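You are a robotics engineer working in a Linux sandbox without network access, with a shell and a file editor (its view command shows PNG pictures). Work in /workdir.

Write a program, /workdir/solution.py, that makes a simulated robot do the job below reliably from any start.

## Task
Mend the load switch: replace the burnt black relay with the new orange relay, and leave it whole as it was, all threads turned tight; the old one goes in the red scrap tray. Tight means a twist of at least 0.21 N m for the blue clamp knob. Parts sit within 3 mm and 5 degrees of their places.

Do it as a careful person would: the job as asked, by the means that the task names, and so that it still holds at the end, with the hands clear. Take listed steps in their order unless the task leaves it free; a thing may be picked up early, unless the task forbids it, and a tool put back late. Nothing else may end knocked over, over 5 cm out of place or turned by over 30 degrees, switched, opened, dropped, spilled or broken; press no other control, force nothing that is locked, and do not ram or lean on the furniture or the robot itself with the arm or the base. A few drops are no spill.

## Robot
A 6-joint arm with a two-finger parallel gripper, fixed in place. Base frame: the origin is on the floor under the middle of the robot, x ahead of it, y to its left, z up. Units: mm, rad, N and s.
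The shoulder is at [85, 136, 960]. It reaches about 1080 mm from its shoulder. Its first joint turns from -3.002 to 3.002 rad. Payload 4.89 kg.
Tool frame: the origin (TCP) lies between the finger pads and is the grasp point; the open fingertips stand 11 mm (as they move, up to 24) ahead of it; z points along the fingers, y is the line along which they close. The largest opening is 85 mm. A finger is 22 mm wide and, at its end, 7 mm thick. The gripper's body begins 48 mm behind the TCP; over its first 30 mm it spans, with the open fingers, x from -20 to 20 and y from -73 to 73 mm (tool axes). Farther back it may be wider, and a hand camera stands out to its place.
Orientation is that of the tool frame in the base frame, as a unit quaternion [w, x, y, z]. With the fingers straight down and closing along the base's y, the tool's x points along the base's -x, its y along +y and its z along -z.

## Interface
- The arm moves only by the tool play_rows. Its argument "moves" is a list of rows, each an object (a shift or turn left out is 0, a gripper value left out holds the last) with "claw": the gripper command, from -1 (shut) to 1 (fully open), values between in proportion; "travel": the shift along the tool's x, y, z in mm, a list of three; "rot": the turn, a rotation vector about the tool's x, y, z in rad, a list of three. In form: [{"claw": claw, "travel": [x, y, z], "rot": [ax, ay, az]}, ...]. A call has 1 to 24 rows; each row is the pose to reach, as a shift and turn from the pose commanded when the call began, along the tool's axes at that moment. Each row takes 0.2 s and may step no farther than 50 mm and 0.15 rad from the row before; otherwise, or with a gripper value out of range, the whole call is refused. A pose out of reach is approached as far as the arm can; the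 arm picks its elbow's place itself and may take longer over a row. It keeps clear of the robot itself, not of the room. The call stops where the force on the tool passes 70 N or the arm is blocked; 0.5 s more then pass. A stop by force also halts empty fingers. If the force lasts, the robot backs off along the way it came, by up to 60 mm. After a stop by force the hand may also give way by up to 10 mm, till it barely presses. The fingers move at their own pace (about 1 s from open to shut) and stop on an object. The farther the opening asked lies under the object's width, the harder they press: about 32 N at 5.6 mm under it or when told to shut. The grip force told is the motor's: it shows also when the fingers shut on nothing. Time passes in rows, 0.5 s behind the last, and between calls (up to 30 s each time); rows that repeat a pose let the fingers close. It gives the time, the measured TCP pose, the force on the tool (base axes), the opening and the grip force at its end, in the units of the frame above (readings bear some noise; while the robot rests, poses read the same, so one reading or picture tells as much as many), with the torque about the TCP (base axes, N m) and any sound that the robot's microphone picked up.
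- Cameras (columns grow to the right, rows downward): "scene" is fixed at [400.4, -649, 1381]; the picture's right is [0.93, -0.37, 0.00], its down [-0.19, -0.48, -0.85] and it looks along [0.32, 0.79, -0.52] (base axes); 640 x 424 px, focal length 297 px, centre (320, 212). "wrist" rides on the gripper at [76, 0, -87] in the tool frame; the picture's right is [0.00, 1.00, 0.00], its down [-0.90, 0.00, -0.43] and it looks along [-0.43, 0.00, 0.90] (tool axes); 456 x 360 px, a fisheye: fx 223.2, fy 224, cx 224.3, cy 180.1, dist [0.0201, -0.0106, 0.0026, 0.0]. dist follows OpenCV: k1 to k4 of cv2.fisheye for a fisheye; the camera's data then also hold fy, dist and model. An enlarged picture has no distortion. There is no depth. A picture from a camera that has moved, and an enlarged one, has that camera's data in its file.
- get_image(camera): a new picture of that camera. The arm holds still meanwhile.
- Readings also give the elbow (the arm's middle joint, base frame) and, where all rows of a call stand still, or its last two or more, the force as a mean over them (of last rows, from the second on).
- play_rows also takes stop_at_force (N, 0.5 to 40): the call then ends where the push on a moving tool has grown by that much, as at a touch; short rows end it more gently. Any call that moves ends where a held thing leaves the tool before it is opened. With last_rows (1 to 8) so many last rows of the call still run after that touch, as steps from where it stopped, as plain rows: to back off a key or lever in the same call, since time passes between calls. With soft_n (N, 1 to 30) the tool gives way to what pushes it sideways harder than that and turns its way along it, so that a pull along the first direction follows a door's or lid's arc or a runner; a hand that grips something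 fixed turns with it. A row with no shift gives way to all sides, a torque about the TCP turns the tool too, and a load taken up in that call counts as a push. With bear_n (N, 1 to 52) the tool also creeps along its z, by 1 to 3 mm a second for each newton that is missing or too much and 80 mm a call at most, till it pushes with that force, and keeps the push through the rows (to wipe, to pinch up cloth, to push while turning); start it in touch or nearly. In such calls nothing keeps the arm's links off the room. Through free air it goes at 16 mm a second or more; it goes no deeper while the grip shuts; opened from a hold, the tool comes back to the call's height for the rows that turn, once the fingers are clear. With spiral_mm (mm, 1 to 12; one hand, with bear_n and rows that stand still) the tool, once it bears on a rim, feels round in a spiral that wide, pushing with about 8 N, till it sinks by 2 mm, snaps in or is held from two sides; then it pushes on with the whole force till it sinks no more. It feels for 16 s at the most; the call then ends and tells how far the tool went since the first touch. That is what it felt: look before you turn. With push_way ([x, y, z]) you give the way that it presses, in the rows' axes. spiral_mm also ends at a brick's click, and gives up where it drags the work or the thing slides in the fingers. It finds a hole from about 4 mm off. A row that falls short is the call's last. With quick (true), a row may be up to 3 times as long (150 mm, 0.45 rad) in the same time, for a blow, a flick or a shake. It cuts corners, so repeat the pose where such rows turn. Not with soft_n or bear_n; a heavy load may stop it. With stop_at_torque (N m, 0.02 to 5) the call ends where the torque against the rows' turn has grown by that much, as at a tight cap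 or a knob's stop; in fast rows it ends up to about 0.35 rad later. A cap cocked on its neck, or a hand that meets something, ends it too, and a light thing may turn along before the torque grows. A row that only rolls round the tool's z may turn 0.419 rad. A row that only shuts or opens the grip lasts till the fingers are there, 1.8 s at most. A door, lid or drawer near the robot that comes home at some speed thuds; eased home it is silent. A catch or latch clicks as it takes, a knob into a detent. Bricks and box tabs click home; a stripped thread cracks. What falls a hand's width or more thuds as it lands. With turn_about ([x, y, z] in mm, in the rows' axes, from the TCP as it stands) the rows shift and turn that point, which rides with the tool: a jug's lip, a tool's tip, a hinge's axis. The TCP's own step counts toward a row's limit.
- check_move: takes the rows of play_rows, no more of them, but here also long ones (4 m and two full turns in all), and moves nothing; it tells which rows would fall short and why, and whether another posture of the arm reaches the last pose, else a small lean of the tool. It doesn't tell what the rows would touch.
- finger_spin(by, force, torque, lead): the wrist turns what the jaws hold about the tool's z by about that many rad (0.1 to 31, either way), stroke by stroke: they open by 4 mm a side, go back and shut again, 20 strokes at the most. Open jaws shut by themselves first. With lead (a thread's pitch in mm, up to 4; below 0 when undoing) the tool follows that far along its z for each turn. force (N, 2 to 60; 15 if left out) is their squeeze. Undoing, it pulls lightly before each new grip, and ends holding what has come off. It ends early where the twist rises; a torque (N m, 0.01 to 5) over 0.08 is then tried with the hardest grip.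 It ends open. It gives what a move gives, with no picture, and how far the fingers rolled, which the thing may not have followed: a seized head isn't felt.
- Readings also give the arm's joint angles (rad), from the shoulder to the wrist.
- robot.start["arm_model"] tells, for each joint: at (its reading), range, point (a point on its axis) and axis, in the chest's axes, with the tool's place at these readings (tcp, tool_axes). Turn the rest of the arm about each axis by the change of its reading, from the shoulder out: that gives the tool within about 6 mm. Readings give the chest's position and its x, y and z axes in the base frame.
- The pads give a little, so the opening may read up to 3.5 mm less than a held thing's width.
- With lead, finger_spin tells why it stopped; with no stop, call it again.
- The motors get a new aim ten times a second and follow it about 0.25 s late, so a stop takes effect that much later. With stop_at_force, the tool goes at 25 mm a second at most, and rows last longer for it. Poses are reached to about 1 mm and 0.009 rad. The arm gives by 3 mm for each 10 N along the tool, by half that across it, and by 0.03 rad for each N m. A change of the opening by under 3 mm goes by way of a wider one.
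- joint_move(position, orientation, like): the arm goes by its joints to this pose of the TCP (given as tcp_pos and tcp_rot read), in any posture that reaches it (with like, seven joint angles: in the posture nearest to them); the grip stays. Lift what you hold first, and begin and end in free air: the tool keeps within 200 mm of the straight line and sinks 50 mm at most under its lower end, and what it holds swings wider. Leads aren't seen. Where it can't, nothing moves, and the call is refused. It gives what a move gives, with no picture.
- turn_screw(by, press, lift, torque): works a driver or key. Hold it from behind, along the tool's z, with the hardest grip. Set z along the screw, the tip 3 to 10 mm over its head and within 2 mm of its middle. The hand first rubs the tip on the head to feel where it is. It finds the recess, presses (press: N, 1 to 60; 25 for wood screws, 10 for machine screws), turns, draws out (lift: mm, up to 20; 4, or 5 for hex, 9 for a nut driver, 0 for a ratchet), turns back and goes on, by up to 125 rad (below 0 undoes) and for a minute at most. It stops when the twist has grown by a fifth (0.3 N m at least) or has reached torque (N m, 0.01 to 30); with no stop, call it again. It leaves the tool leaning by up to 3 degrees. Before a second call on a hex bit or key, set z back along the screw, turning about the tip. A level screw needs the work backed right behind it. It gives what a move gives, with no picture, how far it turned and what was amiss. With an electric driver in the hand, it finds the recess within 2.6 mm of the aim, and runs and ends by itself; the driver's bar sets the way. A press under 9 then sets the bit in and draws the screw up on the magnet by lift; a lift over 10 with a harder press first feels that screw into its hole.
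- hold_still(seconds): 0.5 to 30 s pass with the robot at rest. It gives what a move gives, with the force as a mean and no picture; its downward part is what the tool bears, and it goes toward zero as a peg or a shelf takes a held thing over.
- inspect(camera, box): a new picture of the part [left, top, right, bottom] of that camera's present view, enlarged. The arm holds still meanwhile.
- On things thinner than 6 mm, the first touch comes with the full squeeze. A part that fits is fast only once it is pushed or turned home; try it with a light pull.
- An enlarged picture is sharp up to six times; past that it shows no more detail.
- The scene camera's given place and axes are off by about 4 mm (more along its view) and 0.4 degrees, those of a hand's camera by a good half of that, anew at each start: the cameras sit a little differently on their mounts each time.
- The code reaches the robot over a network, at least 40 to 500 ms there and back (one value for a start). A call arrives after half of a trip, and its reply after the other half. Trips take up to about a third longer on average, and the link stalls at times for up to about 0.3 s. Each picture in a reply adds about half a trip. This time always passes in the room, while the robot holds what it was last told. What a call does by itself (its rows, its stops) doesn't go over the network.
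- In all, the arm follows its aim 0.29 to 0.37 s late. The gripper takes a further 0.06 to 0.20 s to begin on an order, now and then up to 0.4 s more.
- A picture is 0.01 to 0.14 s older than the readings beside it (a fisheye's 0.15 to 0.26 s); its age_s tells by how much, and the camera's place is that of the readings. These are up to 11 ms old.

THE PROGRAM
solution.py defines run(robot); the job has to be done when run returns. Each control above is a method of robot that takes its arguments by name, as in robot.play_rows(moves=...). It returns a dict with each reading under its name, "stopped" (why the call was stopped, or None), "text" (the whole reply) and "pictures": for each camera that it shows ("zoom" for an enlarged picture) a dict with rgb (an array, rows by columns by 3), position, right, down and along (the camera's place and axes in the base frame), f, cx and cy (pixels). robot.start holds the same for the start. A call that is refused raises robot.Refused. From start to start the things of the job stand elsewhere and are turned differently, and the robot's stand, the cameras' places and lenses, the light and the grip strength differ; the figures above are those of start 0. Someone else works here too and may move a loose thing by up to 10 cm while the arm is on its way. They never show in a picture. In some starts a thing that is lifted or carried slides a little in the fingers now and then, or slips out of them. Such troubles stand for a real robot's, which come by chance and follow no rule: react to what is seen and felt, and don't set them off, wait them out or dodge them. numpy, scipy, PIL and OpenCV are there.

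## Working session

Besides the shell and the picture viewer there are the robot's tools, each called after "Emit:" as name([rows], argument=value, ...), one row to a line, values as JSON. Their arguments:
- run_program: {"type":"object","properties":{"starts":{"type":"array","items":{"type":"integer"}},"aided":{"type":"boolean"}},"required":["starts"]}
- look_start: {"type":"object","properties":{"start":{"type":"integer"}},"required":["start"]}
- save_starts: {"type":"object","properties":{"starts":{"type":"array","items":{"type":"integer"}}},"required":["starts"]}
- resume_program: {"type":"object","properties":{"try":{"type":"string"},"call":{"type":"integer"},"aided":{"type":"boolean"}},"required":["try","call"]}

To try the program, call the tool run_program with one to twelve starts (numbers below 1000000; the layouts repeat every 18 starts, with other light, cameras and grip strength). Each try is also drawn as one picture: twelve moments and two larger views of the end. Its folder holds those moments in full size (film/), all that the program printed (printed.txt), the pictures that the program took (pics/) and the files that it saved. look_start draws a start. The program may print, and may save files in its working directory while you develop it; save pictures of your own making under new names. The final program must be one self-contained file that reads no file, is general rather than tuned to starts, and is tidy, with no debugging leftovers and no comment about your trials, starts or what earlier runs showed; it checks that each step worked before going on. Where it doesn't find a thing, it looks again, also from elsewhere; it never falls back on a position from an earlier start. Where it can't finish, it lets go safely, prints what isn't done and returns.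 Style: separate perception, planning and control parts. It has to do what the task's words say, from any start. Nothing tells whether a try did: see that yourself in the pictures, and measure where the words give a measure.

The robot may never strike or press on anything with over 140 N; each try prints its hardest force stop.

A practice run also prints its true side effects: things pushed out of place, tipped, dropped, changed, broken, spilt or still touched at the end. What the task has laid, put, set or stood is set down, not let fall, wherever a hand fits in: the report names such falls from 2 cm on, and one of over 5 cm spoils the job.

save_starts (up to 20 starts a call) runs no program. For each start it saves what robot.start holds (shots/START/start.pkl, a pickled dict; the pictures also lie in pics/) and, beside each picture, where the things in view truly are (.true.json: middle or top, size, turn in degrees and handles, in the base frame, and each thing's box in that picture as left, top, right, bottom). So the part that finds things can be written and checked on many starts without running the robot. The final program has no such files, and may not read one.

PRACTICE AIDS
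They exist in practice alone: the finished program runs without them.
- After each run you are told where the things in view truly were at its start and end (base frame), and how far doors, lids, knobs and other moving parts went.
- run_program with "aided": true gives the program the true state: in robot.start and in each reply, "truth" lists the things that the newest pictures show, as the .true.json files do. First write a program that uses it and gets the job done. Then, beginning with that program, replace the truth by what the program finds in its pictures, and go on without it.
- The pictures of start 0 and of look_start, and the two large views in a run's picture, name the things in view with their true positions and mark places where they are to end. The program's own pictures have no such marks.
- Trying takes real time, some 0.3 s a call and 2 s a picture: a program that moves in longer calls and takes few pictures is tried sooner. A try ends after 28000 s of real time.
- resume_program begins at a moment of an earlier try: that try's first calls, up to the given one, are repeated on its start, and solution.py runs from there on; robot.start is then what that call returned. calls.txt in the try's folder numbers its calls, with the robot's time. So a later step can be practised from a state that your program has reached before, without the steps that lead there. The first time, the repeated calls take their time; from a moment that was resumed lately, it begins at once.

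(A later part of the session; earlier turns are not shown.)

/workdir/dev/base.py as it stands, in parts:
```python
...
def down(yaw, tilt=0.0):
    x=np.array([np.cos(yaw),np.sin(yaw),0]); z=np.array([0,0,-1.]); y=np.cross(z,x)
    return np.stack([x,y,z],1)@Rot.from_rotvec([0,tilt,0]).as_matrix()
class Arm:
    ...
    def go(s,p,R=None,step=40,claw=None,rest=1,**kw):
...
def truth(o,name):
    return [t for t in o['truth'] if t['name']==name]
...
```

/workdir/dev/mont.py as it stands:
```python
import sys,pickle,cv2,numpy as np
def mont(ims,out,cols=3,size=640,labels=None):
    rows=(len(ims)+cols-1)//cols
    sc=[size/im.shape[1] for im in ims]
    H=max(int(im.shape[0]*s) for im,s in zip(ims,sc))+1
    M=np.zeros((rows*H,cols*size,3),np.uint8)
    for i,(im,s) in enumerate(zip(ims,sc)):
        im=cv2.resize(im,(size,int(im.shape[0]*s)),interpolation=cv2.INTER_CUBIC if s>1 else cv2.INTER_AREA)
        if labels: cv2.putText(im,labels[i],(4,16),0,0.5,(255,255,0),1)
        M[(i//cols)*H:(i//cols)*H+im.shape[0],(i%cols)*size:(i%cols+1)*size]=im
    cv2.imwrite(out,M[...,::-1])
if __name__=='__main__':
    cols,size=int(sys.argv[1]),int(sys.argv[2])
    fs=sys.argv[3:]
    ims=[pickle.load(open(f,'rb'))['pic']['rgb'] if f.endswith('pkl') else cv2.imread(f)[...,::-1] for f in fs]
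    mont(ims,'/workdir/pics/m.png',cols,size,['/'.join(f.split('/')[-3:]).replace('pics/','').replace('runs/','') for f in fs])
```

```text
    return _wrapreduction(a, np.maximum, 'max', axis, None, out,
                          keepdims=keepdims, initial=initial, where=where)
RecursionError: maximum recursion depth exceeded

start 11: the program ran to its end; ended at 34 s after 26 calls; force stops 0; side effects: ls box was pushed out of place; picture: runs/011_start11/film.png
truly, at the start (base frame, mm): clamp bar middle [562.0, 591.0, 874.0], turned -45.0 degrees; orange relay middle [522.0, 630.0, 852.0], turned -45.0 degrees; orange relay middle [546.0, 607.0, 852.0], turned -45.0 degrees; orange relay middle [440.0, 646.0, 817.0], turned 26.0 degrees; orange relay middle [602.0, 551.0, 852.0], turned -45.0 degrees; blue clamp knob middle [562.0, 591.0, 887.0], turned -45.0 degrees; burnt black relay middle [578.0, 574.0, 852.0], turned -45.0 degrees; red scrap tray top [725.0, 428.0, 804.0], turned -45.0 degrees
truly, at the end (base frame, mm): clamp bar middle [609.0, 467.0, 874.0], turned -8.0 degrees; orange relay middle [553.0, 474.0, 852.0], turned -8.0 degrees; orange relay middle [586.0, 470.0, 852.0], turned -8.0 degrees; orange relay middle [440.0, 646.0, 817.0], turned 26.0 degrees; orange relay middle [664.0, 459.0, 852.0], turned -8.0 degrees; blue clamp knob middle [609.0, 467.0, 887.0], turned -8.0 degrees; burnt black relay middle [632.0, 464.0, 852.0], turned -8.0 degrees; red scrap tray top [770.0, 412.0, 804.0], turned -29.0 degrees; load switch middle [609.0, 467.0, 845.0], turned -8.0 degrees; spare radio module with the yellow sticker middle [610.0, 731.0, 807.0], turned -48.0 degrees; blue spares tray middle [406.0, 746.0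, 805.0], turned -45.0 degrees; tester contact arm middle [746.0, 667.0, 834.0], turned to -40.0 degrees (shut -40.0, open 0.0); red scrap tray middle [770.0, 412.0, 805.0], turned -29.0 degrees; coin cell tester middle [756.0, 644.0, 811.0], turned -45.0 degrees; spare radio module with the orange sticker middle [645.0, 762.0, 807.0], turned -44.0 degrees; black module tray middle [643.0, 764.0, 804.0], turned -45.0 degrees
truly, parts that move: tester contact arm turns from -40 (shut) to 0 (open) degrees: -40 at the start, -40 to -40 on the way, -40 at the end; START key slides from 0 (shut) to 2 (open) mm: -0 at the start, -0 to -0 on the way, -0 at the end
   loose [([440.0, 646.0, 817.0], 26.0, 0)] [[725.0, 428.0, 804.0]] [[562.0, 591.0, 874.0]]
go t 3.8 p [561.7, 591.0, 1059.6] e [-0.3  0.  -0.4] F [-0.8, -0.1, -0.6] gap 85.5 0.1  
   loose [([440.0, 646.0, 817.0], 26.0, 0)] [[725.0, 428.0, 804.0]] [[562.0, 591.0, 874.0]]
go t 6.2 p [575.7, 604.9, 950.2] e [-0.4 -0.2  0.2] F [-0.5, 0.2, 0.2] gap 85.5 0.1  
go t 8.5 p [575.8, 604.8, 949.7] e [-0.3 -0.3 -0.3] F [-0.6, 0.3, -1.5] gap 85.5 0.1  
go t 10.9 p [589.7, 618.9, 959.6] e [-14.7 -14.5 -10.4] F [-1.1, -0.6, 0.8] gap 85.5 0.1  
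go t 14.4 p [537.8, 613.0, 925.2] e [-24.2  22.  -24.8] F [-0.1, 0.7, 1.1] gap 85.5 0.0  
   loose [([440.0, 646.0, 817.0], 26.0, 0)] [[725.0, 428.0, 804.0]] [[562.0, 591.0, 874.0]]
go t 18.2 p [487.3, 734.3, 898.9] e [ 47.3  88.3 -51.1] F [-0.9, 0.2, -0.4] gap 85.5 0.1  
go t 19.8 p [500.1, 729.2, 851.3] e [ 60.1  83.2 -48.7] F [0.4, 0.3, -0.8] gap 85.5 0.1  
   loose [([440.0, 646.0, 817.0], 26.0, 0)] [[725.0, 428.0, 804.0]] [[562.0, 591.0, 874.0]]
go t 21.1 p [504.6, 728.2, 837.1] e [ 64.6  82.2 -47.9] F [1.5, -0.7, -0.6] gap 51.1 0.0  
go t 23.9 p [510.4, 728.3, 821.6] e [ 70.4  82.3 -15.4] F [-18.6, 1.6, 54.4] gap 55.6 19.4  
grip 0 t 25.4 p [511.9, 729.2, 825.5] e None F [-10.7, 8.2, 46.8] gap 31.4 24.1  
   loose [([440.0, 646.0, 817.0], 26.0, 0)] [[725.0, 428.0, 804.0]] [[562.0, 591.0, 874.0]]
go t 26.8 p [504.8, 727.0, 831.1] e [  64.8   81.  -113.9] F [-0.2, -0.2, -1.5] gap 0.0 33.0  stopped in row 3: the held thing left the tool; the commanded pose is now the measured one
   loose [([440.0, 646.0, 817.0], 26.0, 0)] [[725.0, 428.0, 804.0]] [[562.0, 591.0, 874.0]]
go t 29.2 p [504.7, 504.5, 846.4] e [-2.9  0.5  1.4] F [-8.2, 5.0, -2.2] gap 0.0 32.7  
go t 30.5 p [504.4, 504.0, 846.6] e [-3.2 -0.  21.6] F [-0.7, -1.7, -0.2] gap 0.0 33.2  stopped in row 3: the force on the tool changed by as much as was asked; the commanded pose now lies on the row's line, as far along as the tool got
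grip 50 t 32.2 p [503.8, 504.5, 845.1] e None F [-4.9, -1.9, -1.9] gap 50.2 0.1  
go t 33.8 p [507.9, 504.5, 950.1] e [0.3 0.5 0.1] F [-1.1, 0.8, -1.6] gap 50.2 0.1  
   loose [([553.0, 474.0, 852.0], -8.0, 0), ([586.0, 470.0, 852.0], -8.0, 0), ([440.0, 646.0, 817.0], 26.0, 0), ([664.0, 459.0, 852.0], -8.0, 0)] [[770.0, 412.0, 804.0]] [[609.0, 467.0, 874.0]]

start 12: the program ran to its end; ended at 39 s after 26 calls; force stops 1, the hardest at 82 N; side effects: none; picture: runs/011_start12/film.png
truly, at the start (base frame, mm): clamp bar middle [703.0, 591.0, 874.0], turned -45.0 degrees; orange relay middle [664.0, 630.0, 852.0], turned -45.0 degrees; orange relay middle [687.0, 607.0, 852.0], turned -45.0 degrees; orange relay middle [589.0, 566.0, 817.0], turned 3.0 degrees; orange relay middle [743.0, 551.0, 852.0], turned -45.0 degrees; blue clamp knob middle [703.0, 591.0, 887.0], turned -45.0 degrees; burnt black relay middle [720.0, 574.0, 852.0], turned -45.0 degrees; red scrap tray top [866.0, 428.0, 804.0], turned -45.0 degrees
truly, at the end (base frame, mm): clamp bar middle [704.0, 591.0, 874.0], turned -46.0 degrees; orange relay middle [665.0, 631.0, 852.0], turned -45.0 degrees; orange relay middle [688.0, 607.0, 852.0], turned -45.0 degrees; orange relay middle [600.0, 570.0, 817.0], turned -26.0 degrees; orange relay middle [744.0, 551.0, 852.0], turned -45.0 degrees; blue clamp knob middle [704.0, 591.0, 887.0], turned -45.0 degrees; burnt black relay middle [720.0, 575.0, 852.0], turned -45.0 degrees; load switch middle [704.0, 591.0, 845.0], turned -45.0 degrees; red scrap tray middle [866.0, 428.0, 805.0], turned -45.0 degrees; spare radio module with the yellow sticker middle [751.0, 731.0, 807.0], turned -48.0 degrees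; blue spares tray middle [548.0, 746.0, 805.0], turned -45.0 degrees; tester contact arm middle [887.0, 667.0, 834.0], turned to -40.0 degrees (shut -40.0, open 0.0); coin cell tester middle [898.0, 644.0, 811.0], turned -45.0 degrees; spare radio module with the orange sticker middle [787.0, 762.0, 807.0], turned -44.0 degrees; black module tray middle [785.0, 764.0, 804.0], turned -45.0 degrees; coin cell marked A middle [965.0, 541.0, 802.0], turned 75.0 degrees
truly, parts that move: tester contact arm turns from -40 (shut) to 0 (open) degrees: -40 at the start, -40 to -40 on the way, -40 at the end; START key slides from 0 (shut) to 2 (open) mm: -0 at the start, -0 to -0 on the way, -0 at the end
   loose [([589.0, 566.0, 817.0], 3.0, 0)] [[866.0, 428.0, 804.0]] [[703.0, 591.0, 874.0]]
go t 3.3 p [674.2, 503.5, 1059.9] e [-28.8 -87.5  -0.1] F [0.7, -0.4, -0.7] gap 85.3 0.0  
   loose [([589.0, 566.0, 817.0], 3.0, 0)] [[866.0, 428.0, 804.0]] [[703.0, 591.0, 874.0]]
go t 5.8 p [694.0, 516.7, 951.3] e [-23.1 -88.4   1.3] F [-0.2, -0.3, 0.6] gap 85.3 0.1  
go t 8.4 p [694.3, 517.0, 950.9] e [-22.8 -88.1   0.9] F [-0.7, -0.3, 0.3] gap 85.3 0.2  
go t 11.1 p [707.3, 527.2, 961.1] e [ -38.1 -106.2   -8.9] F [-0.1, -0.3, -0.1] gap 85.3 0.1  
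go t 14.8 p [657.2, 533.3, 921.8] e [-45.8 -57.7 -28.2] F [-0.2, 0.0, -0.6] gap 85.3 0.0  
   loose [([589.0, 566.0, 817.0], 3.0, 0)] [[866.0, 428.0, 804.0]] [[703.0, 591.0, 874.0]]
go t 18.8 p [578.5, 610.4, 883.5] e [-10.5  44.4 -66.5] F [-0.4, 1.0, 0.6] gap 85.3 0.1  
go t 21.1 p [593.3, 604.9, 838.9] e [  4.3  38.9 -61.1] F [-2.7, 3.5, 4.6] gap 86.1 1.5  
   loose [([589.0, 566.0, 817.0], 3.0, 0)] [[866.0, 428.0, 804.0]] [[703.0, 591.0, 874.0]]
go t 22.6 p [599.0, 612.5, 847.4] e [ 10.   46.5 -37.6] F [-3.7, 22.0, 38.9] gap 57.4 17.9  
go t 24.6 p [604.3, 614.6, 843.7] e [15.3 48.6  6.7] F [-0.3, 0.6, 0.0] gap 62.3 0.1  stopped in row 4: the force on the tool passed its limit at 82 N (the readings are from after the stop); the commanded pose is now the measured one
grip 0 t 26.6 p [603.3, 615.9, 856.7] e None F [-10.9, -4.1, 25.0] gap 9.0 31.5  
   loose [([600.0, 570.0, 817.0], -26.0, 0)] [[866.0, 428.0, 804.0]] [[704.0, 591.0, 874.0]]
go t 28.1 p [601.9, 599.7, 867.1] e [ 12.9  33.7 -77.9] F [0.5, 0.3, -1.3] gap 0.0 26.0  stopped in row 3: the held thing left the tool; the commanded pose is now the measured one
   loose [([600.0, 570.0, 817.0], -26.0, 0)] [[866.0, 428.0, 804.0]] [[704.0, 591.0, 874.0]]
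go t 30.1 p [648.2, 504.8, 845.6] e [-0.4  0.8  0.6] F [0.1, -0.8, 0.2] gap 0.0 25.9  
go t 35.0 p [648.3, 506.1, 826.4] e [-0.3  2.1  1.4] F [-0.2, 0.2, 0.0] gap 0.0 26.5  
grip 50 t 36.8 p [648.0, 506.7, 827.1] e None F [-0.1, 2.3, 1.9] gap 51.2 0.0  
go t 38.7 p [648.8, 505.6, 951.5] e [0.2 1.6 1.5] F [0.6, 0.8, 0.0] gap 50.3 0.1  
   loose [([600.0, 570.0, 817.0], -26.0, 0)] [[866.0, 428.0, 804.0]] [[704.0, 591.0, 874.0]]

start 13: the program crashed; ended at 22 s after 16 calls; force stops 0; side effects: none; picture: runs/011_start13/film.png
truly, at the start (base frame, mm): clamp bar middle [562.0, 591.0, 874.0], turned -45.0 degrees; orange relay middle [522.0, 630.0, 852.0], turned -45.0 degrees; orange relay middle [546.0, 607.0, 852.0], turned -45.0 degrees; orange relay middle [490.0, 788.0, 821.0], turned -2.0 degrees; orange relay middle [602.0, 551.0, 852.0], turned -45.0 degrees; blue clamp knob middle [562.0, 591.0, 887.0], turned -45.0 degrees; burnt black relay middle [578.0, 574.0, 852.0], turned -45.0 degrees; red scrap tray top [725.0, 428.0, 804.0], turned -45.0 degrees; load switch middle [562.0, 591.0, 845.0], turned -45.0 degrees; red scrap tray middle [725.0, 428.0, 805.0], turned -45.0 degrees
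truly, at the end (base frame, mm): clamp bar middle [562.0, 591.0, 874.0], turned -45.0 degrees; orange relay middle [522.0, 630.0, 852.0], turned -45.0 degrees; orange relay middle [546.0, 607.0, 852.0], turned -45.0 degrees; orange relay middle [490.0, 788.0, 821.0], turned -2.0 degrees; orange relay middle [602.0, 551.0, 852.0], turned -45.0 degrees; blue clamp knob middle [562.0, 591.0, 887.0], turned -45.0 degrees; burnt black relay middle [578.0, 574.0, 852.0], turned -45.0 degrees; red scrap tray top [725.0, 428.0, 804.0], turned -45.0 degrees; spare radio module with the yellow sticker middle [610.0, 731.0, 807.0], turned -48.0 degrees; spare radio module with the orange sticker middle [645.0, 762.0, 807.0], turned -44.0 degrees; black module tray middle [643.0, 764.0, 804.0], turned -45.0 degrees; spare radio module with the blue sticker middle [681.0, 793.0, 807.0], turned -40.0 degrees; START key middle [538.0, 881.0, 830.0], slid to -0.0 (shut 0.0, open 2.0); tester contact arm middle [746.0, 667.0, 834.0], turned to -40.0 degrees (shut -40.0, open 0.0); load switch middle [562.0, 591.0, 845.0], turned -45.0 degrees; coin cell tester middle [756.0, 644.0, 811.0], turned -45.0 degrees
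truly, parts that move: START key slides from 0 (shut) to 2 (open) mm: -0 at the start, -0 to -0 on the way, -0 at the end; tester contact arm turns from -40 (shut) to 0 (open) degrees: -40 at the start, -40 to -40 on the way, -40 at the end
   loose [([490.0, 788.0, 821.0], -2.0, 0)] [[725.0, 428.0, 804.0]] [[562.0, 591.0, 874.0]]
go t 2.2 p [561.1, 591.5, 1061.3] e [-0.9  0.5  1.3] F [-0.1, 0.2, -0.5] gap 85.3 0.0  
   loose [([490.0, 788.0, 821.0], -2.0, 0)] [[725.0, 428.0, 804.0]] [[562.0, 591.0, 874.0]]
go t 4.8 p [577.1, 605.8, 950.8] e [1.  0.7 0.8] F [-0.2, 0.7, 0.5] gap 85.3 0.0  
go t 7.5 p [576.2, 605.2, 949.9] e [ 0.1  0.1 -0.1] F [0.5, 0.1, 0.7] gap 85.3 0.0  
go t 10.2 p [589.8, 619.5, 960.3] e [-14.6 -13.9  -9.7] F [-0.4, 0.1, 0.2] gap 85.3 0.0  
go t 14.1 p [536.9, 613.2, 925.5] e [-25.1  22.2 -24.5] F [-0.5, -0.2, -0.1] gap 85.3 0.0  
   loose [([490.0, 788.0, 821.0], -2.0, 0)] [[725.0, 428.0, 804.0]] [[562.0, 591.0, 874.0]]
go t 17.5 p [593.7, 750.2, 926.7] e [103.7 -37.8 -23.3] F [0.0, 0.6, 0.3] gap 85.3 0.1  
go t 19.8 p [606.4, 746.3, 878.3] e [116.4 -41.7 -21.7] F [-0.2, 0.1, 1.2] gap 85.3 0.1  
   loose [([490.0, 788.0, 821.0], -2.0, 0)] [[725.0, 428.0, 804.0]] [[562.0, 591.0, 874.0]]
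go t 21.5 p [610.8, 744.8, 863.3] e [120.8 -43.2 -21.7] F [0.5, 0.0, 0.5] gap 51.3 0.1  
Traceback (most recent call last):
  File "solution.py", line 63, in run
    a.go([c[0],c[1],885],D(y),claw=0.2); a.pic('r1',a.box([c],40))
                                         ~~~~~^^^^^^^^^^^^^^^^^^^^
  File "solution.py", line 31, in pic
    o=s.r.get_image(camera=cam) if box is None else s.r.inspect(camera=cam,box=box)
                                                    ~~~~~~~~~~~^^^^^^^^^^^^^^^^^^^^
Refused: -9 is not a number from 0 to 360

start 15: the program crashed; ended at 23 s after 16 calls; force stops 0; side effects: none; picture: runs/011_start15/film.png
truly, at the start (base frame, mm): clamp bar middle [704.0, 590.0, 874.0], turned -45.0 degrees; orange relay middle [664.0, 630.0, 852.0], turned -45.0 degrees; orange relay middle [687.0, 607.0, 852.0], turned -45.0 degrees; orange relay middle [463.0, 797.0, 817.0], turned -9.0 degrees; burnt black relay middle [720.0, 574.0, 852.0], turned -45.0 degrees; red scrap tray top [866.0, 428.0, 804.0], turned -45.0 degrees
truly, at the end (base frame, mm): clamp bar middle [704.0, 590.0, 874.0], turned -45.0 degrees; orange relay middle [664.0, 630.0, 852.0], turned -45.0 degrees; orange relay middle [687.0, 607.0, 852.0], turned -45.0 degrees; orange relay middle [463.0, 797.0, 817.0], turned -9.0 degrees; orange relay middle [743.0, 551.0, 852.0], turned -45.0 degrees; blue clamp knob middle [704.0, 590.0, 887.0], turned -45.0 degrees; burnt black relay middle [720.0, 574.0, 852.0], turned -45.0 degrees; red scrap tray top [866.0, 428.0, 804.0], turned -45.0 degrees; blue spares tray middle [548.0, 746.0, 805.0], turned -45.0 degrees; spare radio module with the yellow sticker middle [752.0, 730.0, 807.0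], turned -48.0 degrees; START key middle [680.0, 881.0, 830.0], slid to -0.0 (shut 0.0, open 2.0); spare radio module with the orange sticker middle [787.0, 762.0, 807.0], turned -44.0 degrees; black module tray middle [785.0, 764.0, 804.0], turned -45.0 degrees; load switch middle [704.0, 590.0, 845.0], turned -45.0 degrees; module programming jig middle [672.0, 940.0, 823.0], turned -45.0 degrees; jig clamp middle [688.0, 1004.0, 881.0], turned to 105.0 degrees (shut 0.0, open 105.0)
truly, parts that move: tester contact arm turns from -40 (shut) to 0 (open) degrees: -40 at the start, -40 to -40 on the way, -40 at the end; jig clamp turns from 0 (shut) to 105 (open) degrees: 105 at the start, 105 to 105 on the way, 105 at the end; START key slides from 0 (shut) to 2 (open) mm: -0 at the start, -0 to -0 on the way, -0 at the end
   loose [([463.0, 797.0, 817.0], -9.0, 0)] [[866.0, 428.0, 804.0]] [[704.0, 590.0, 874.0]]
go t 3.7 p [596.9, 578.0, 1073.3] e [-107.1  -12.    13.3] F [0.0, -0.6, -0.5] gap 84.9 0.2  
   loose [([463.0, 797.0, 817.0], -9.0, 0)] [[866.0, 428.0, 804.0]] [[704.0, 590.0, 874.0]]
go t 6.4 p [617.2, 590.2, 962.2] e [-100.9  -13.9   12.2] F [0.2, 0.6, -0.2] gap 84.9 0.1  
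go t 9.1 p [616.9, 590.9, 961.7] e [-101.2  -13.2   11.7] F [0.3, -0.1, 0.5] gap 84.9 0.0  
go t 11.8 p [631.5, 601.9, 971.8] e [-114.9  -30.5    1.8] F [-0.2, -0.1, -0.2] gap 84.9 0.0  
go t 15.8 p [580.3, 605.1, 934.0] e [-123.7   15.1  -16. ] F [0.6, 0.1, 0.0] gap 84.9 0.0  
   loose [([463.0, 797.0, 817.0], -9.0, 0)] [[866.0, 428.0, 804.0]] [[704.0, 590.0, 874.0]]
go t 18.8 p [589.8, 754.2, 917.1] e [126.8 -42.8 -32.9] F [0.1, 0.2, 1.0] gap 84.9 0.0  
go t 21.3 p [604.1, 747.2, 870.6] e [141.1 -49.8 -29.4] F [0.6, -0.3, 0.0] gap 84.9 0.0  
   loose [([463.0, 797.0, 817.0], -9.0, 0)] [[866.0, 428.0, 804.0]] [[704.0, 590.0, 874.0]]
go t 23.0 p [608.0, 746.0, 856.2] e [145.  -51.  -28.8] F [-0.1, 0.6, -1.0] gap 51.3 0.2  
Traceback (most recent call last):
  File "solution.py", line 63, in run
    a.go([c[0],c[1],885],D(y),claw=0.2); a.pic('r1',a.box([c],40))
                                         ~~~~~^^^^^^^^^^^^^^^^^^^^
  File "solution.py", line 31, in pic
    o=s.r.get_image(camera=cam) if box is None else s.r.inspect(camera=cam,box=box)
                                                    ~~~~~~~~~~~^^^^^^^^^^^^^^^^^^^^
Refused: -63 is not a number from 0 to 360
```

```bash
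cd /workdir; ls runs
```

```text
002_start1
003_start4
004_start4
005_start4
006_start4
007_start4
008_start4
009_start4
010_start4
011_start0
011_start1
011_start11
011_start12
011_start13
011_start15
011_start2
011_start3
011_start5
011_start6
011_start7
011_start9
```

```bash
cd /workdir; python3 -c "
import pickle
for s,n in ((0,'c1'),(0,'c2'),(1,'c2'),(12,'s0'),(15,'s0'),(3,'c2'),(5,'c2'),(2,'c2')):
    d=pickle.load(open(f'runs/011_start{s}/{n}.pkl','rb')); print(s,n,d['o']['tcp_pos'],d['o']['tcp_rot'],d['o']['joint angles'])
"; head -12 runs/011_start12/calls.txt | cut -c1-250; for s in 2 3 5 7 9; do head -8 runs/011_start$s/printed.txt | grep '^go' | cut -c1-90; done
```

```text
1 3.3 s play_rows
2 3.4 s get_image
3 5.8 s play_rows
4 6.0 s inspect
5 8.4 s play_rows
6 8.8 s inspect
7 11.1 s play_rows
8 11.2 s inspect
9 14.8 s play_rows
10 15.0 s inspect
11 15.2 s get_image
12 18.8 s play_rows
go t 4.0 p [667.0, 485.1, 1061.8] e [-1.   0.1  1.8] F [-0.1, -0.1, 0.3] gap 85.3 0.1  
go t 6.5 p [681.2, 499.4, 951.3] e [-0.9  0.3  1.3] F [0.2, -0.3, -0.2] gap 85.3 0.1  
go t 9.1 p [682.1, 499.6, 950.6] e [-0.   0.5  0.6] F [-0.2, -0.4, 0.0] gap 85.3 0.0  
go t 11.6 p [694.7, 512.2, 959.4] e [-15.7 -15.2 -10.6] F [0.1, 0.1, -0.4] gap 85.3 0.0  
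go t 15.4 p [642.3, 508.9, 922.4] e [-25.7  23.9 -27.6] F [-0.3, -0.1, -1.0] gap 85.3 0.0 
go t 2.7 p [607.3, 563.1, 1067.5] e [-25.7 -26.9   7.5] F [-0.7, -0.1, -0.1] gap 85.1 0.0 
go t 5.7 p [626.5, 576.9, 960.0] e [-20.6 -27.2  10. ] F [0.2, -0.2, -0.5] gap 85.1 0.0  
go t 8.7 p [626.9, 577.6, 958.9] e [-20.2 -26.5   8.9] F [-0.1, 0.7, -0.8] gap 85.1 0.1  
go t 11.7 p [640.6, 588.7, 968.6] e [-34.8 -43.7  -1.4] F [0.0, -0.5, -1.6] gap 85.1 0.1  
go t 15.9 p [588.0, 590.1, 930.6] e [-45.    0.1 -19.4] F [-0.2, -0.9, -0.2] gap 85.1 0.0 
go t 2.6 p [522.7, 641.9, 1060.7] e [-39.3 -19.1   0.7] F [0.4, -0.4, 0.1] gap 85.3 0.1  
go t 5.4 p [540.6, 656.1, 952.6] e [-35.5 -19.    2.6] F [-1.2, -0.1, 0.3] gap 85.3 0.0  
go t 8.0 p [540.2, 655.8, 952.2] e [-35.9 -19.3   2.2] F [-0.3, -0.8, -0.5] gap 85.3 0.1  
go t 10.6 p [554.7, 668.4, 962.0] e [-49.7 -35.   -8. ] F [-0.1, -0.6, 0.4] gap 85.3 0.1  
go t 14.4 p [502.8, 667.8, 925.2] e [-59.2   6.8 -24.8] F [0.5, 0.1, 0.4] gap 85.3 0.1  
go t 3.2 p [561.7, 587.9, 1059.7] e [-0.3 -2.1 -0.3] F [0.1, -0.5, 0.6] gap 85.0 0.1  
go t 5.8 p [576.8, 603.8, 949.6] e [ 0.7 -0.3 -0.4] F [0.0, -0.6, 0.0] gap 85.0 0.0  
go t 8.5 p [576.3, 603.5, 949.5] e [ 0.2 -0.6 -0.5] F [0.7, 0.4, 0.1] gap 85.0 0.1  
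go t 11.2 p [590.2, 618.4, 960.6] e [-14.2 -14.   -9.4] F [-0.7, 0.4, 0.0] gap 85.0 0.1  
go t 15.1 p [537.5, 612.8, 925.9] e [-24.5  22.8 -24.1] F [0.7, 0.2, -0.5] gap 85.0 0.1  
go t 3.0 p [526.5, 625.6, 1060.6] e [-0.5 -0.4  0.6] F [0.0, -0.9, -0.5] gap 85.2 0.2  
go t 5.3 p [541.0, 640.1, 949.9] e [-0.1 -0.  -0.1] F [0.2, -0.3, -0.2] gap 85.2 0.1  
go t 7.6 p [541.2, 640.6, 950.3] e [0.1 0.5 0.3] F [-0.6, 0.4, 0.0] gap 85.2 0.0  
go t 9.9 p [554.4, 654.1, 959.7] e [-15.  -14.3 -10.3] F [-0.4, -0.6, -0.3] gap 85.2 0.0  
go t 13.4 p [502.2, 649.4, 925.1] e [-24.8  23.4 -24.9] F [0.3, -0.4, 0.0] gap 85.2 0.0  Traceback (most recent call last):
  File "<string>", line 4, in <module>
    d=pickle.load(open(f'runs/011_start{s}/{n}.pkl','rb')); print(s,n,d['o']['tcp_pos'],d['o']['tcp_rot'],d['o']['joint angles'])
                                                                      ~~~~~~^^^^^^^^^^^
KeyError: 'tcp_pos'
```

```bash
cd /workdir; python3 -c "
import pickle,numpy as np
np.set_printoptions(precision=3,suppress=True)
for s,n in ((0,'c1'),(0,'c2'),(1,'c2'),(12,'s0'),(15,'s0'),(3,'s0'),(5,'s0')):
    d=pickle.load(open(f'runs/011_start{s}/{n}.pkl','rb')); print(s,n,d['p'],d['R'][:,0],d['R'][:,2],list(d['o']))
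"
cat > dev/e9.py <<'EOF'
def run(robot):
    a=Arm(robot)
    k=np.array(truth(robot.start,'clamp bar')[0]['centre']); k[2]=0
    u=np.array([1,-1,0])/2**.5; v=np.array([1,1,0])/2**.5; z=np.array([0,0,1.])
    P=lambda a,b,c:k+a*u+b*v+c*z
    D=lambda y,t=0:down(np.radians(y),t)
    def chk(p,R):
        t=a.cR.T@(p-a.cp); w=Rot.from_matrix(a.cR.T@R).as_rotvec()
        o=robot.check_move(moves=[dict(travel=t.tolist(),rot=w.tolist())]); print('CHK',o['text'][:330],[x for x in o if x not in('text',)])
    chk(P(0,0,1060),D(-135,0.25)); chk(P(0,0,1060),D(-135,0.));chk(P(0,60,970),D(-135,0.55)); chk(P(0,0,970),D(-135,-0.5))
    o=a.go(P(0,0,1060),D(-135,0.25)); print(o['text'][-420:])
EOF
cat dev/base.py dev/e9.py > solution.py
```

```text
0 c1 [540.6 569.3 949.7] [-0.705  0.709  0.001] [ 0.001  0.002 -1.   ] ['stopped', 'text', '2.24 times; it has an f, cx and cy of its own']
0 c2 [562.2 590.3 965.2] [-0.847 -0.337  0.411] [-0.348 -0.234 -0.908] ['stopped', 'text', '2.12 times; it has an f, cx and cy of its own']
1 c2 [660.7 548.2 959.5] [-0.962  0.014  0.271] [-0.271 -0.113 -0.956] ['stopped', 'text', '2.01 times; it has an f, cx and cy of its own']
12 s0 [ 674.2  503.5 1059.9] [-0.778 -0.595  0.201] [-0.15  -0.135 -0.98 ] ['stopped', 'text', 'taken']
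15 s0 [ 596.9  578.  1073.3] [-0.781 -0.592  0.2  ] [-0.151 -0.133 -0.98 ] ['stopped', 'text', 'taken']
3 s0 [ 607.3  563.1 1067.5] [-0.746 -0.628  0.22 ] [-0.161 -0.15  -0.975] ['stopped', 'text', 'taken']
5 s0 [ 522.7  641.9 1060.7] [-0.749 -0.627  0.215] [-0.159 -0.145 -0.977] ['stopped', 'text', 'taken']
```

Emit:
run_program(starts=[12], aided=true)

```text
start 12: the program ran to its end; ended at 4 s after 5 calls; force stops 0; side effects: none; picture: runs/012_start12/film.png
truly, at the start (base frame, mm): clamp bar middle [703.0, 591.0, 874.0], turned -45.0 degrees; orange relay middle [664.0, 630.0, 852.0], turned -45.0 degrees; orange relay middle [687.0, 607.0, 852.0], turned -45.0 degrees; orange relay middle [589.0, 566.0, 817.0], turned 3.0 degrees; orange relay middle [743.0, 551.0, 852.0], turned -45.0 degrees; blue clamp knob middle [703.0, 591.0, 887.0], turned -45.0 degrees; burnt black relay middle [720.0, 574.0, 852.0], turned -45.0 degrees; red scrap tray top [866.0, 428.0, 804.0], turned -45.0 degrees
truly, at the end (base frame, mm): clamp bar middle [703.0, 591.0, 874.0], turned -45.0 degrees; orange relay middle [664.0, 630.0, 852.0], turned -45.0 degrees; orange relay middle [687.0, 607.0, 852.0], turned -45.0 degrees; orange relay middle [589.0, 566.0, 817.0], turned 3.0 degrees; orange relay middle [743.0, 551.0, 852.0], turned -45.0 degrees; blue clamp knob middle [703.0, 591.0, 887.0], turned -45.0 degrees; burnt black relay middle [720.0, 574.0, 852.0], turned -45.0 degrees; red scrap tray top [866.0, 428.0, 804.0], turned -45.0 degrees; load switch middle [703.0, 591.0, 845.0], turned -45.0 degrees; red scrap tray middle [866.0, 428.0, 805.0], turned -45.0 degrees; spare radio module with the yellow sticker middle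 [751.0, 731.0, 807.0], turned -48.0 degrees; coin cell tester middle [898.0, 644.0, 811.0], turned -45.0 degrees; blue spares tray middle [548.0, 746.0, 805.0], turned -45.0 degrees; spare radio module with the orange sticker middle [787.0, 762.0, 807.0], turned -44.0 degrees; black module tray middle [785.0, 764.0, 804.0], turned -45.0 degrees; coin cell marked A middle [965.0, 541.0, 802.0], turned 75.0 degrees
truly, parts that move: tester contact arm turns from -40 (shut) to 0 (open) degrees: -40 at the start, -40 to -40 on the way, -40 at the end
CHK would fall short: row 1 (row 1: joint 3 at its end (1 is at the shoulder); short by 93.0 mm and 0.14 rad; no clear posture reaches the last pose from here) ['stopped', 'would fall short', 'truth', 'pictures']
CHK would fall short: row 1 (row 1: joint 3 at its end (1 is at the shoulder); short by 22.0 mm and 0.035 rad; no clear posture reaches the last pose from here; it does with the tool turned by [0.524, 0.0, 0.0] rad about the base axes) ['stopped', 'would fall short', 'truth', 'pictures']
CHK would fall short: row 1 (row 1: joint 3 at its end (1 is at the shoulder); short by 187.0 mm and 0.297 rad; no clear posture reaches the last pose from here) ['stopped', 'would fall short', 'truth', 'pictures']
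CHK every row is in reach ['stopped', 'every row is in reach', 'truth', 'pictures']
go t 4.3 p [673.4, 503.2, 1060.4] e [-29.6 -87.8   0.4] F [0.7, -0.4, -0.4] gap 85.3 0.0  
85.3
gripper_force: 0.0
joint angles: [0.531, 1.082, 0.0, 0.073, 0.955, 1.613, -0.119]
elbow: [381.0, 196.0, 1158.5]
out of reach, approached as far as the arm can: row 12 (row 12: joint 3 at its end (1 is at the shoulder); short by 14.0 mm and 0.017 rad)
joints allow a turn about the tool's z of: [3.142, -2.793]
chest position: [0.1, -0.1, 960.1]
chest axes: [[1.0, 0.0001, 0.0], [-0.0001, 1.0, 0.0], [0.0, 0.0, 1.0]]
```

```bash
cd /workdir
python3 -c "
import pickle,numpy as np,cv2,sys
sys.path.insert(0,'dev')
from mont import mont
ims=[];lab=[]
for s in range(18):
    d=pickle.load(open(f'shots/{s}/start.pkl','rb')); w=d['pictures']['wrist']
    im=w['rgb'][205:245,122:162].astype(float)
    if s in (0,2,3,5,9,10,11,12,13,14,16,17):
        ims.append(np.clip(im*1.3,0,255).astype(np.uint8)); lab.append(str(s)+' '+str(np.round(w['position']-d['tcp_pos'],1)))
mont(ims,'pics/a.png',6,240,lab)
"; python3 dev/mont.py 6 300 runs/011_start{0,1,2,3,5,6,7,9,11,12,13,15}/c1.pkl; python3 -c "
import cv2,numpy as np
a=cv2.imread('/workdir/pics/a.png');b=cv2.imread('/workdir/pics/m.png')
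a=np.pad(a,((0,0),(0,b.shape[1]-a.shape[1]),(0,0)));cv2.imwrite('/workdir/pics/m.png',np.vstack([a,b]))"
```

```text
(no output)
```

View /workdir/pics/m.png

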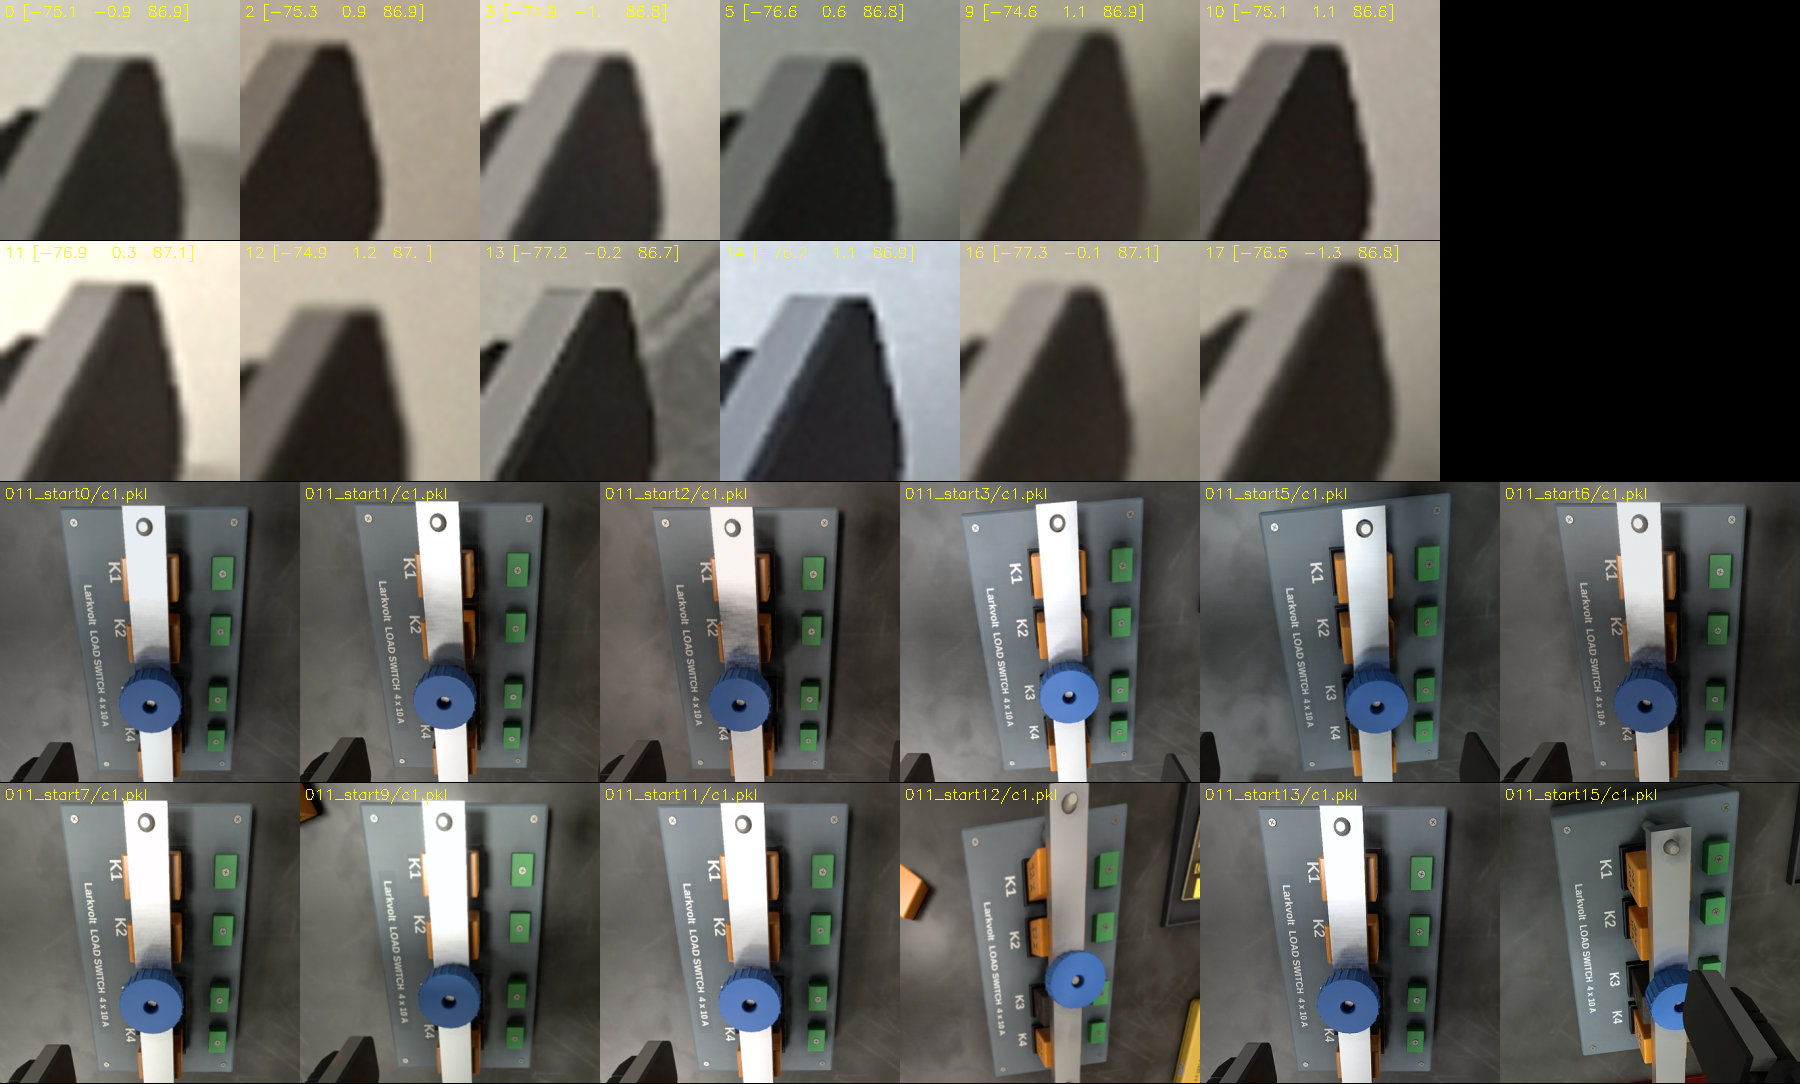

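```bash
cd /workdir; cat > dev/ortho.py <<'EOF'
import pickle,numpy as np,cv2,sys
sys.path.insert(0,'dev')
from mont import mont
def proj(p,X):
    c=(X-p['position'])@np.stack([p['right'],p['down'],p['along']],1)
    return np.stack([p['cx']+p['f']*c[...,0]/c[...,2],p['cy']+p['f']*c[...,1]/c[...,2]],-1)
k=np.array([597.7,484.3,0]);u=np.array([1,-1,0])/2**.5; v=np.array([1,1,0])/2**.5
def ortho(f,z,ur,vr,s=6):
    p=pickle.load(open(f,'rb'))['pic']
    U,V=np.meshgrid(np.arange(ur[0],ur[1],1/s),np.arange(vr[1],vr[0],-1/s))
    m=proj(p,k+U[...,None]*u+V[...,None]*v+[0,0,z]).astype(np.float32)
    im=cv2.remap(p['rgb'],m[...,0],m[...,1],cv2.INTER_CUBIC)
    for a in range(ur[0],ur[1],10):
        x=int((a-ur[0])*s); cv2.line(im,(x,0),(x,8),(255,255,0)); cv2.putText(im,str(a),(x,20),0,.35,(255,255,0))
    for b in range(vr[0],vr[1],10):
        y=int((vr[1]-b)*s); cv2.line(im,(0,y),(8,y),(255,255,0)); cv2.putText(im,str(b),(10,y),0,.35,(255,255,0))
    return im
mont([ortho('runs/003_start4/h.pkl',834,(-100,100),(-60,60),4),ortho('runs/003_start4/j.pkl',834,(-100,100),(-60,60),4),ortho('runs/006_start4/b.pkl',879,(-100,100),(-60,60),4),ortho('runs/006_start4/i.pkl',834,(0,50),(-20,20)[:1]+(10,),16)],'pics/m.png',2,800)
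EOF
python3 dev/ortho.py
```

```text
(no output)
```

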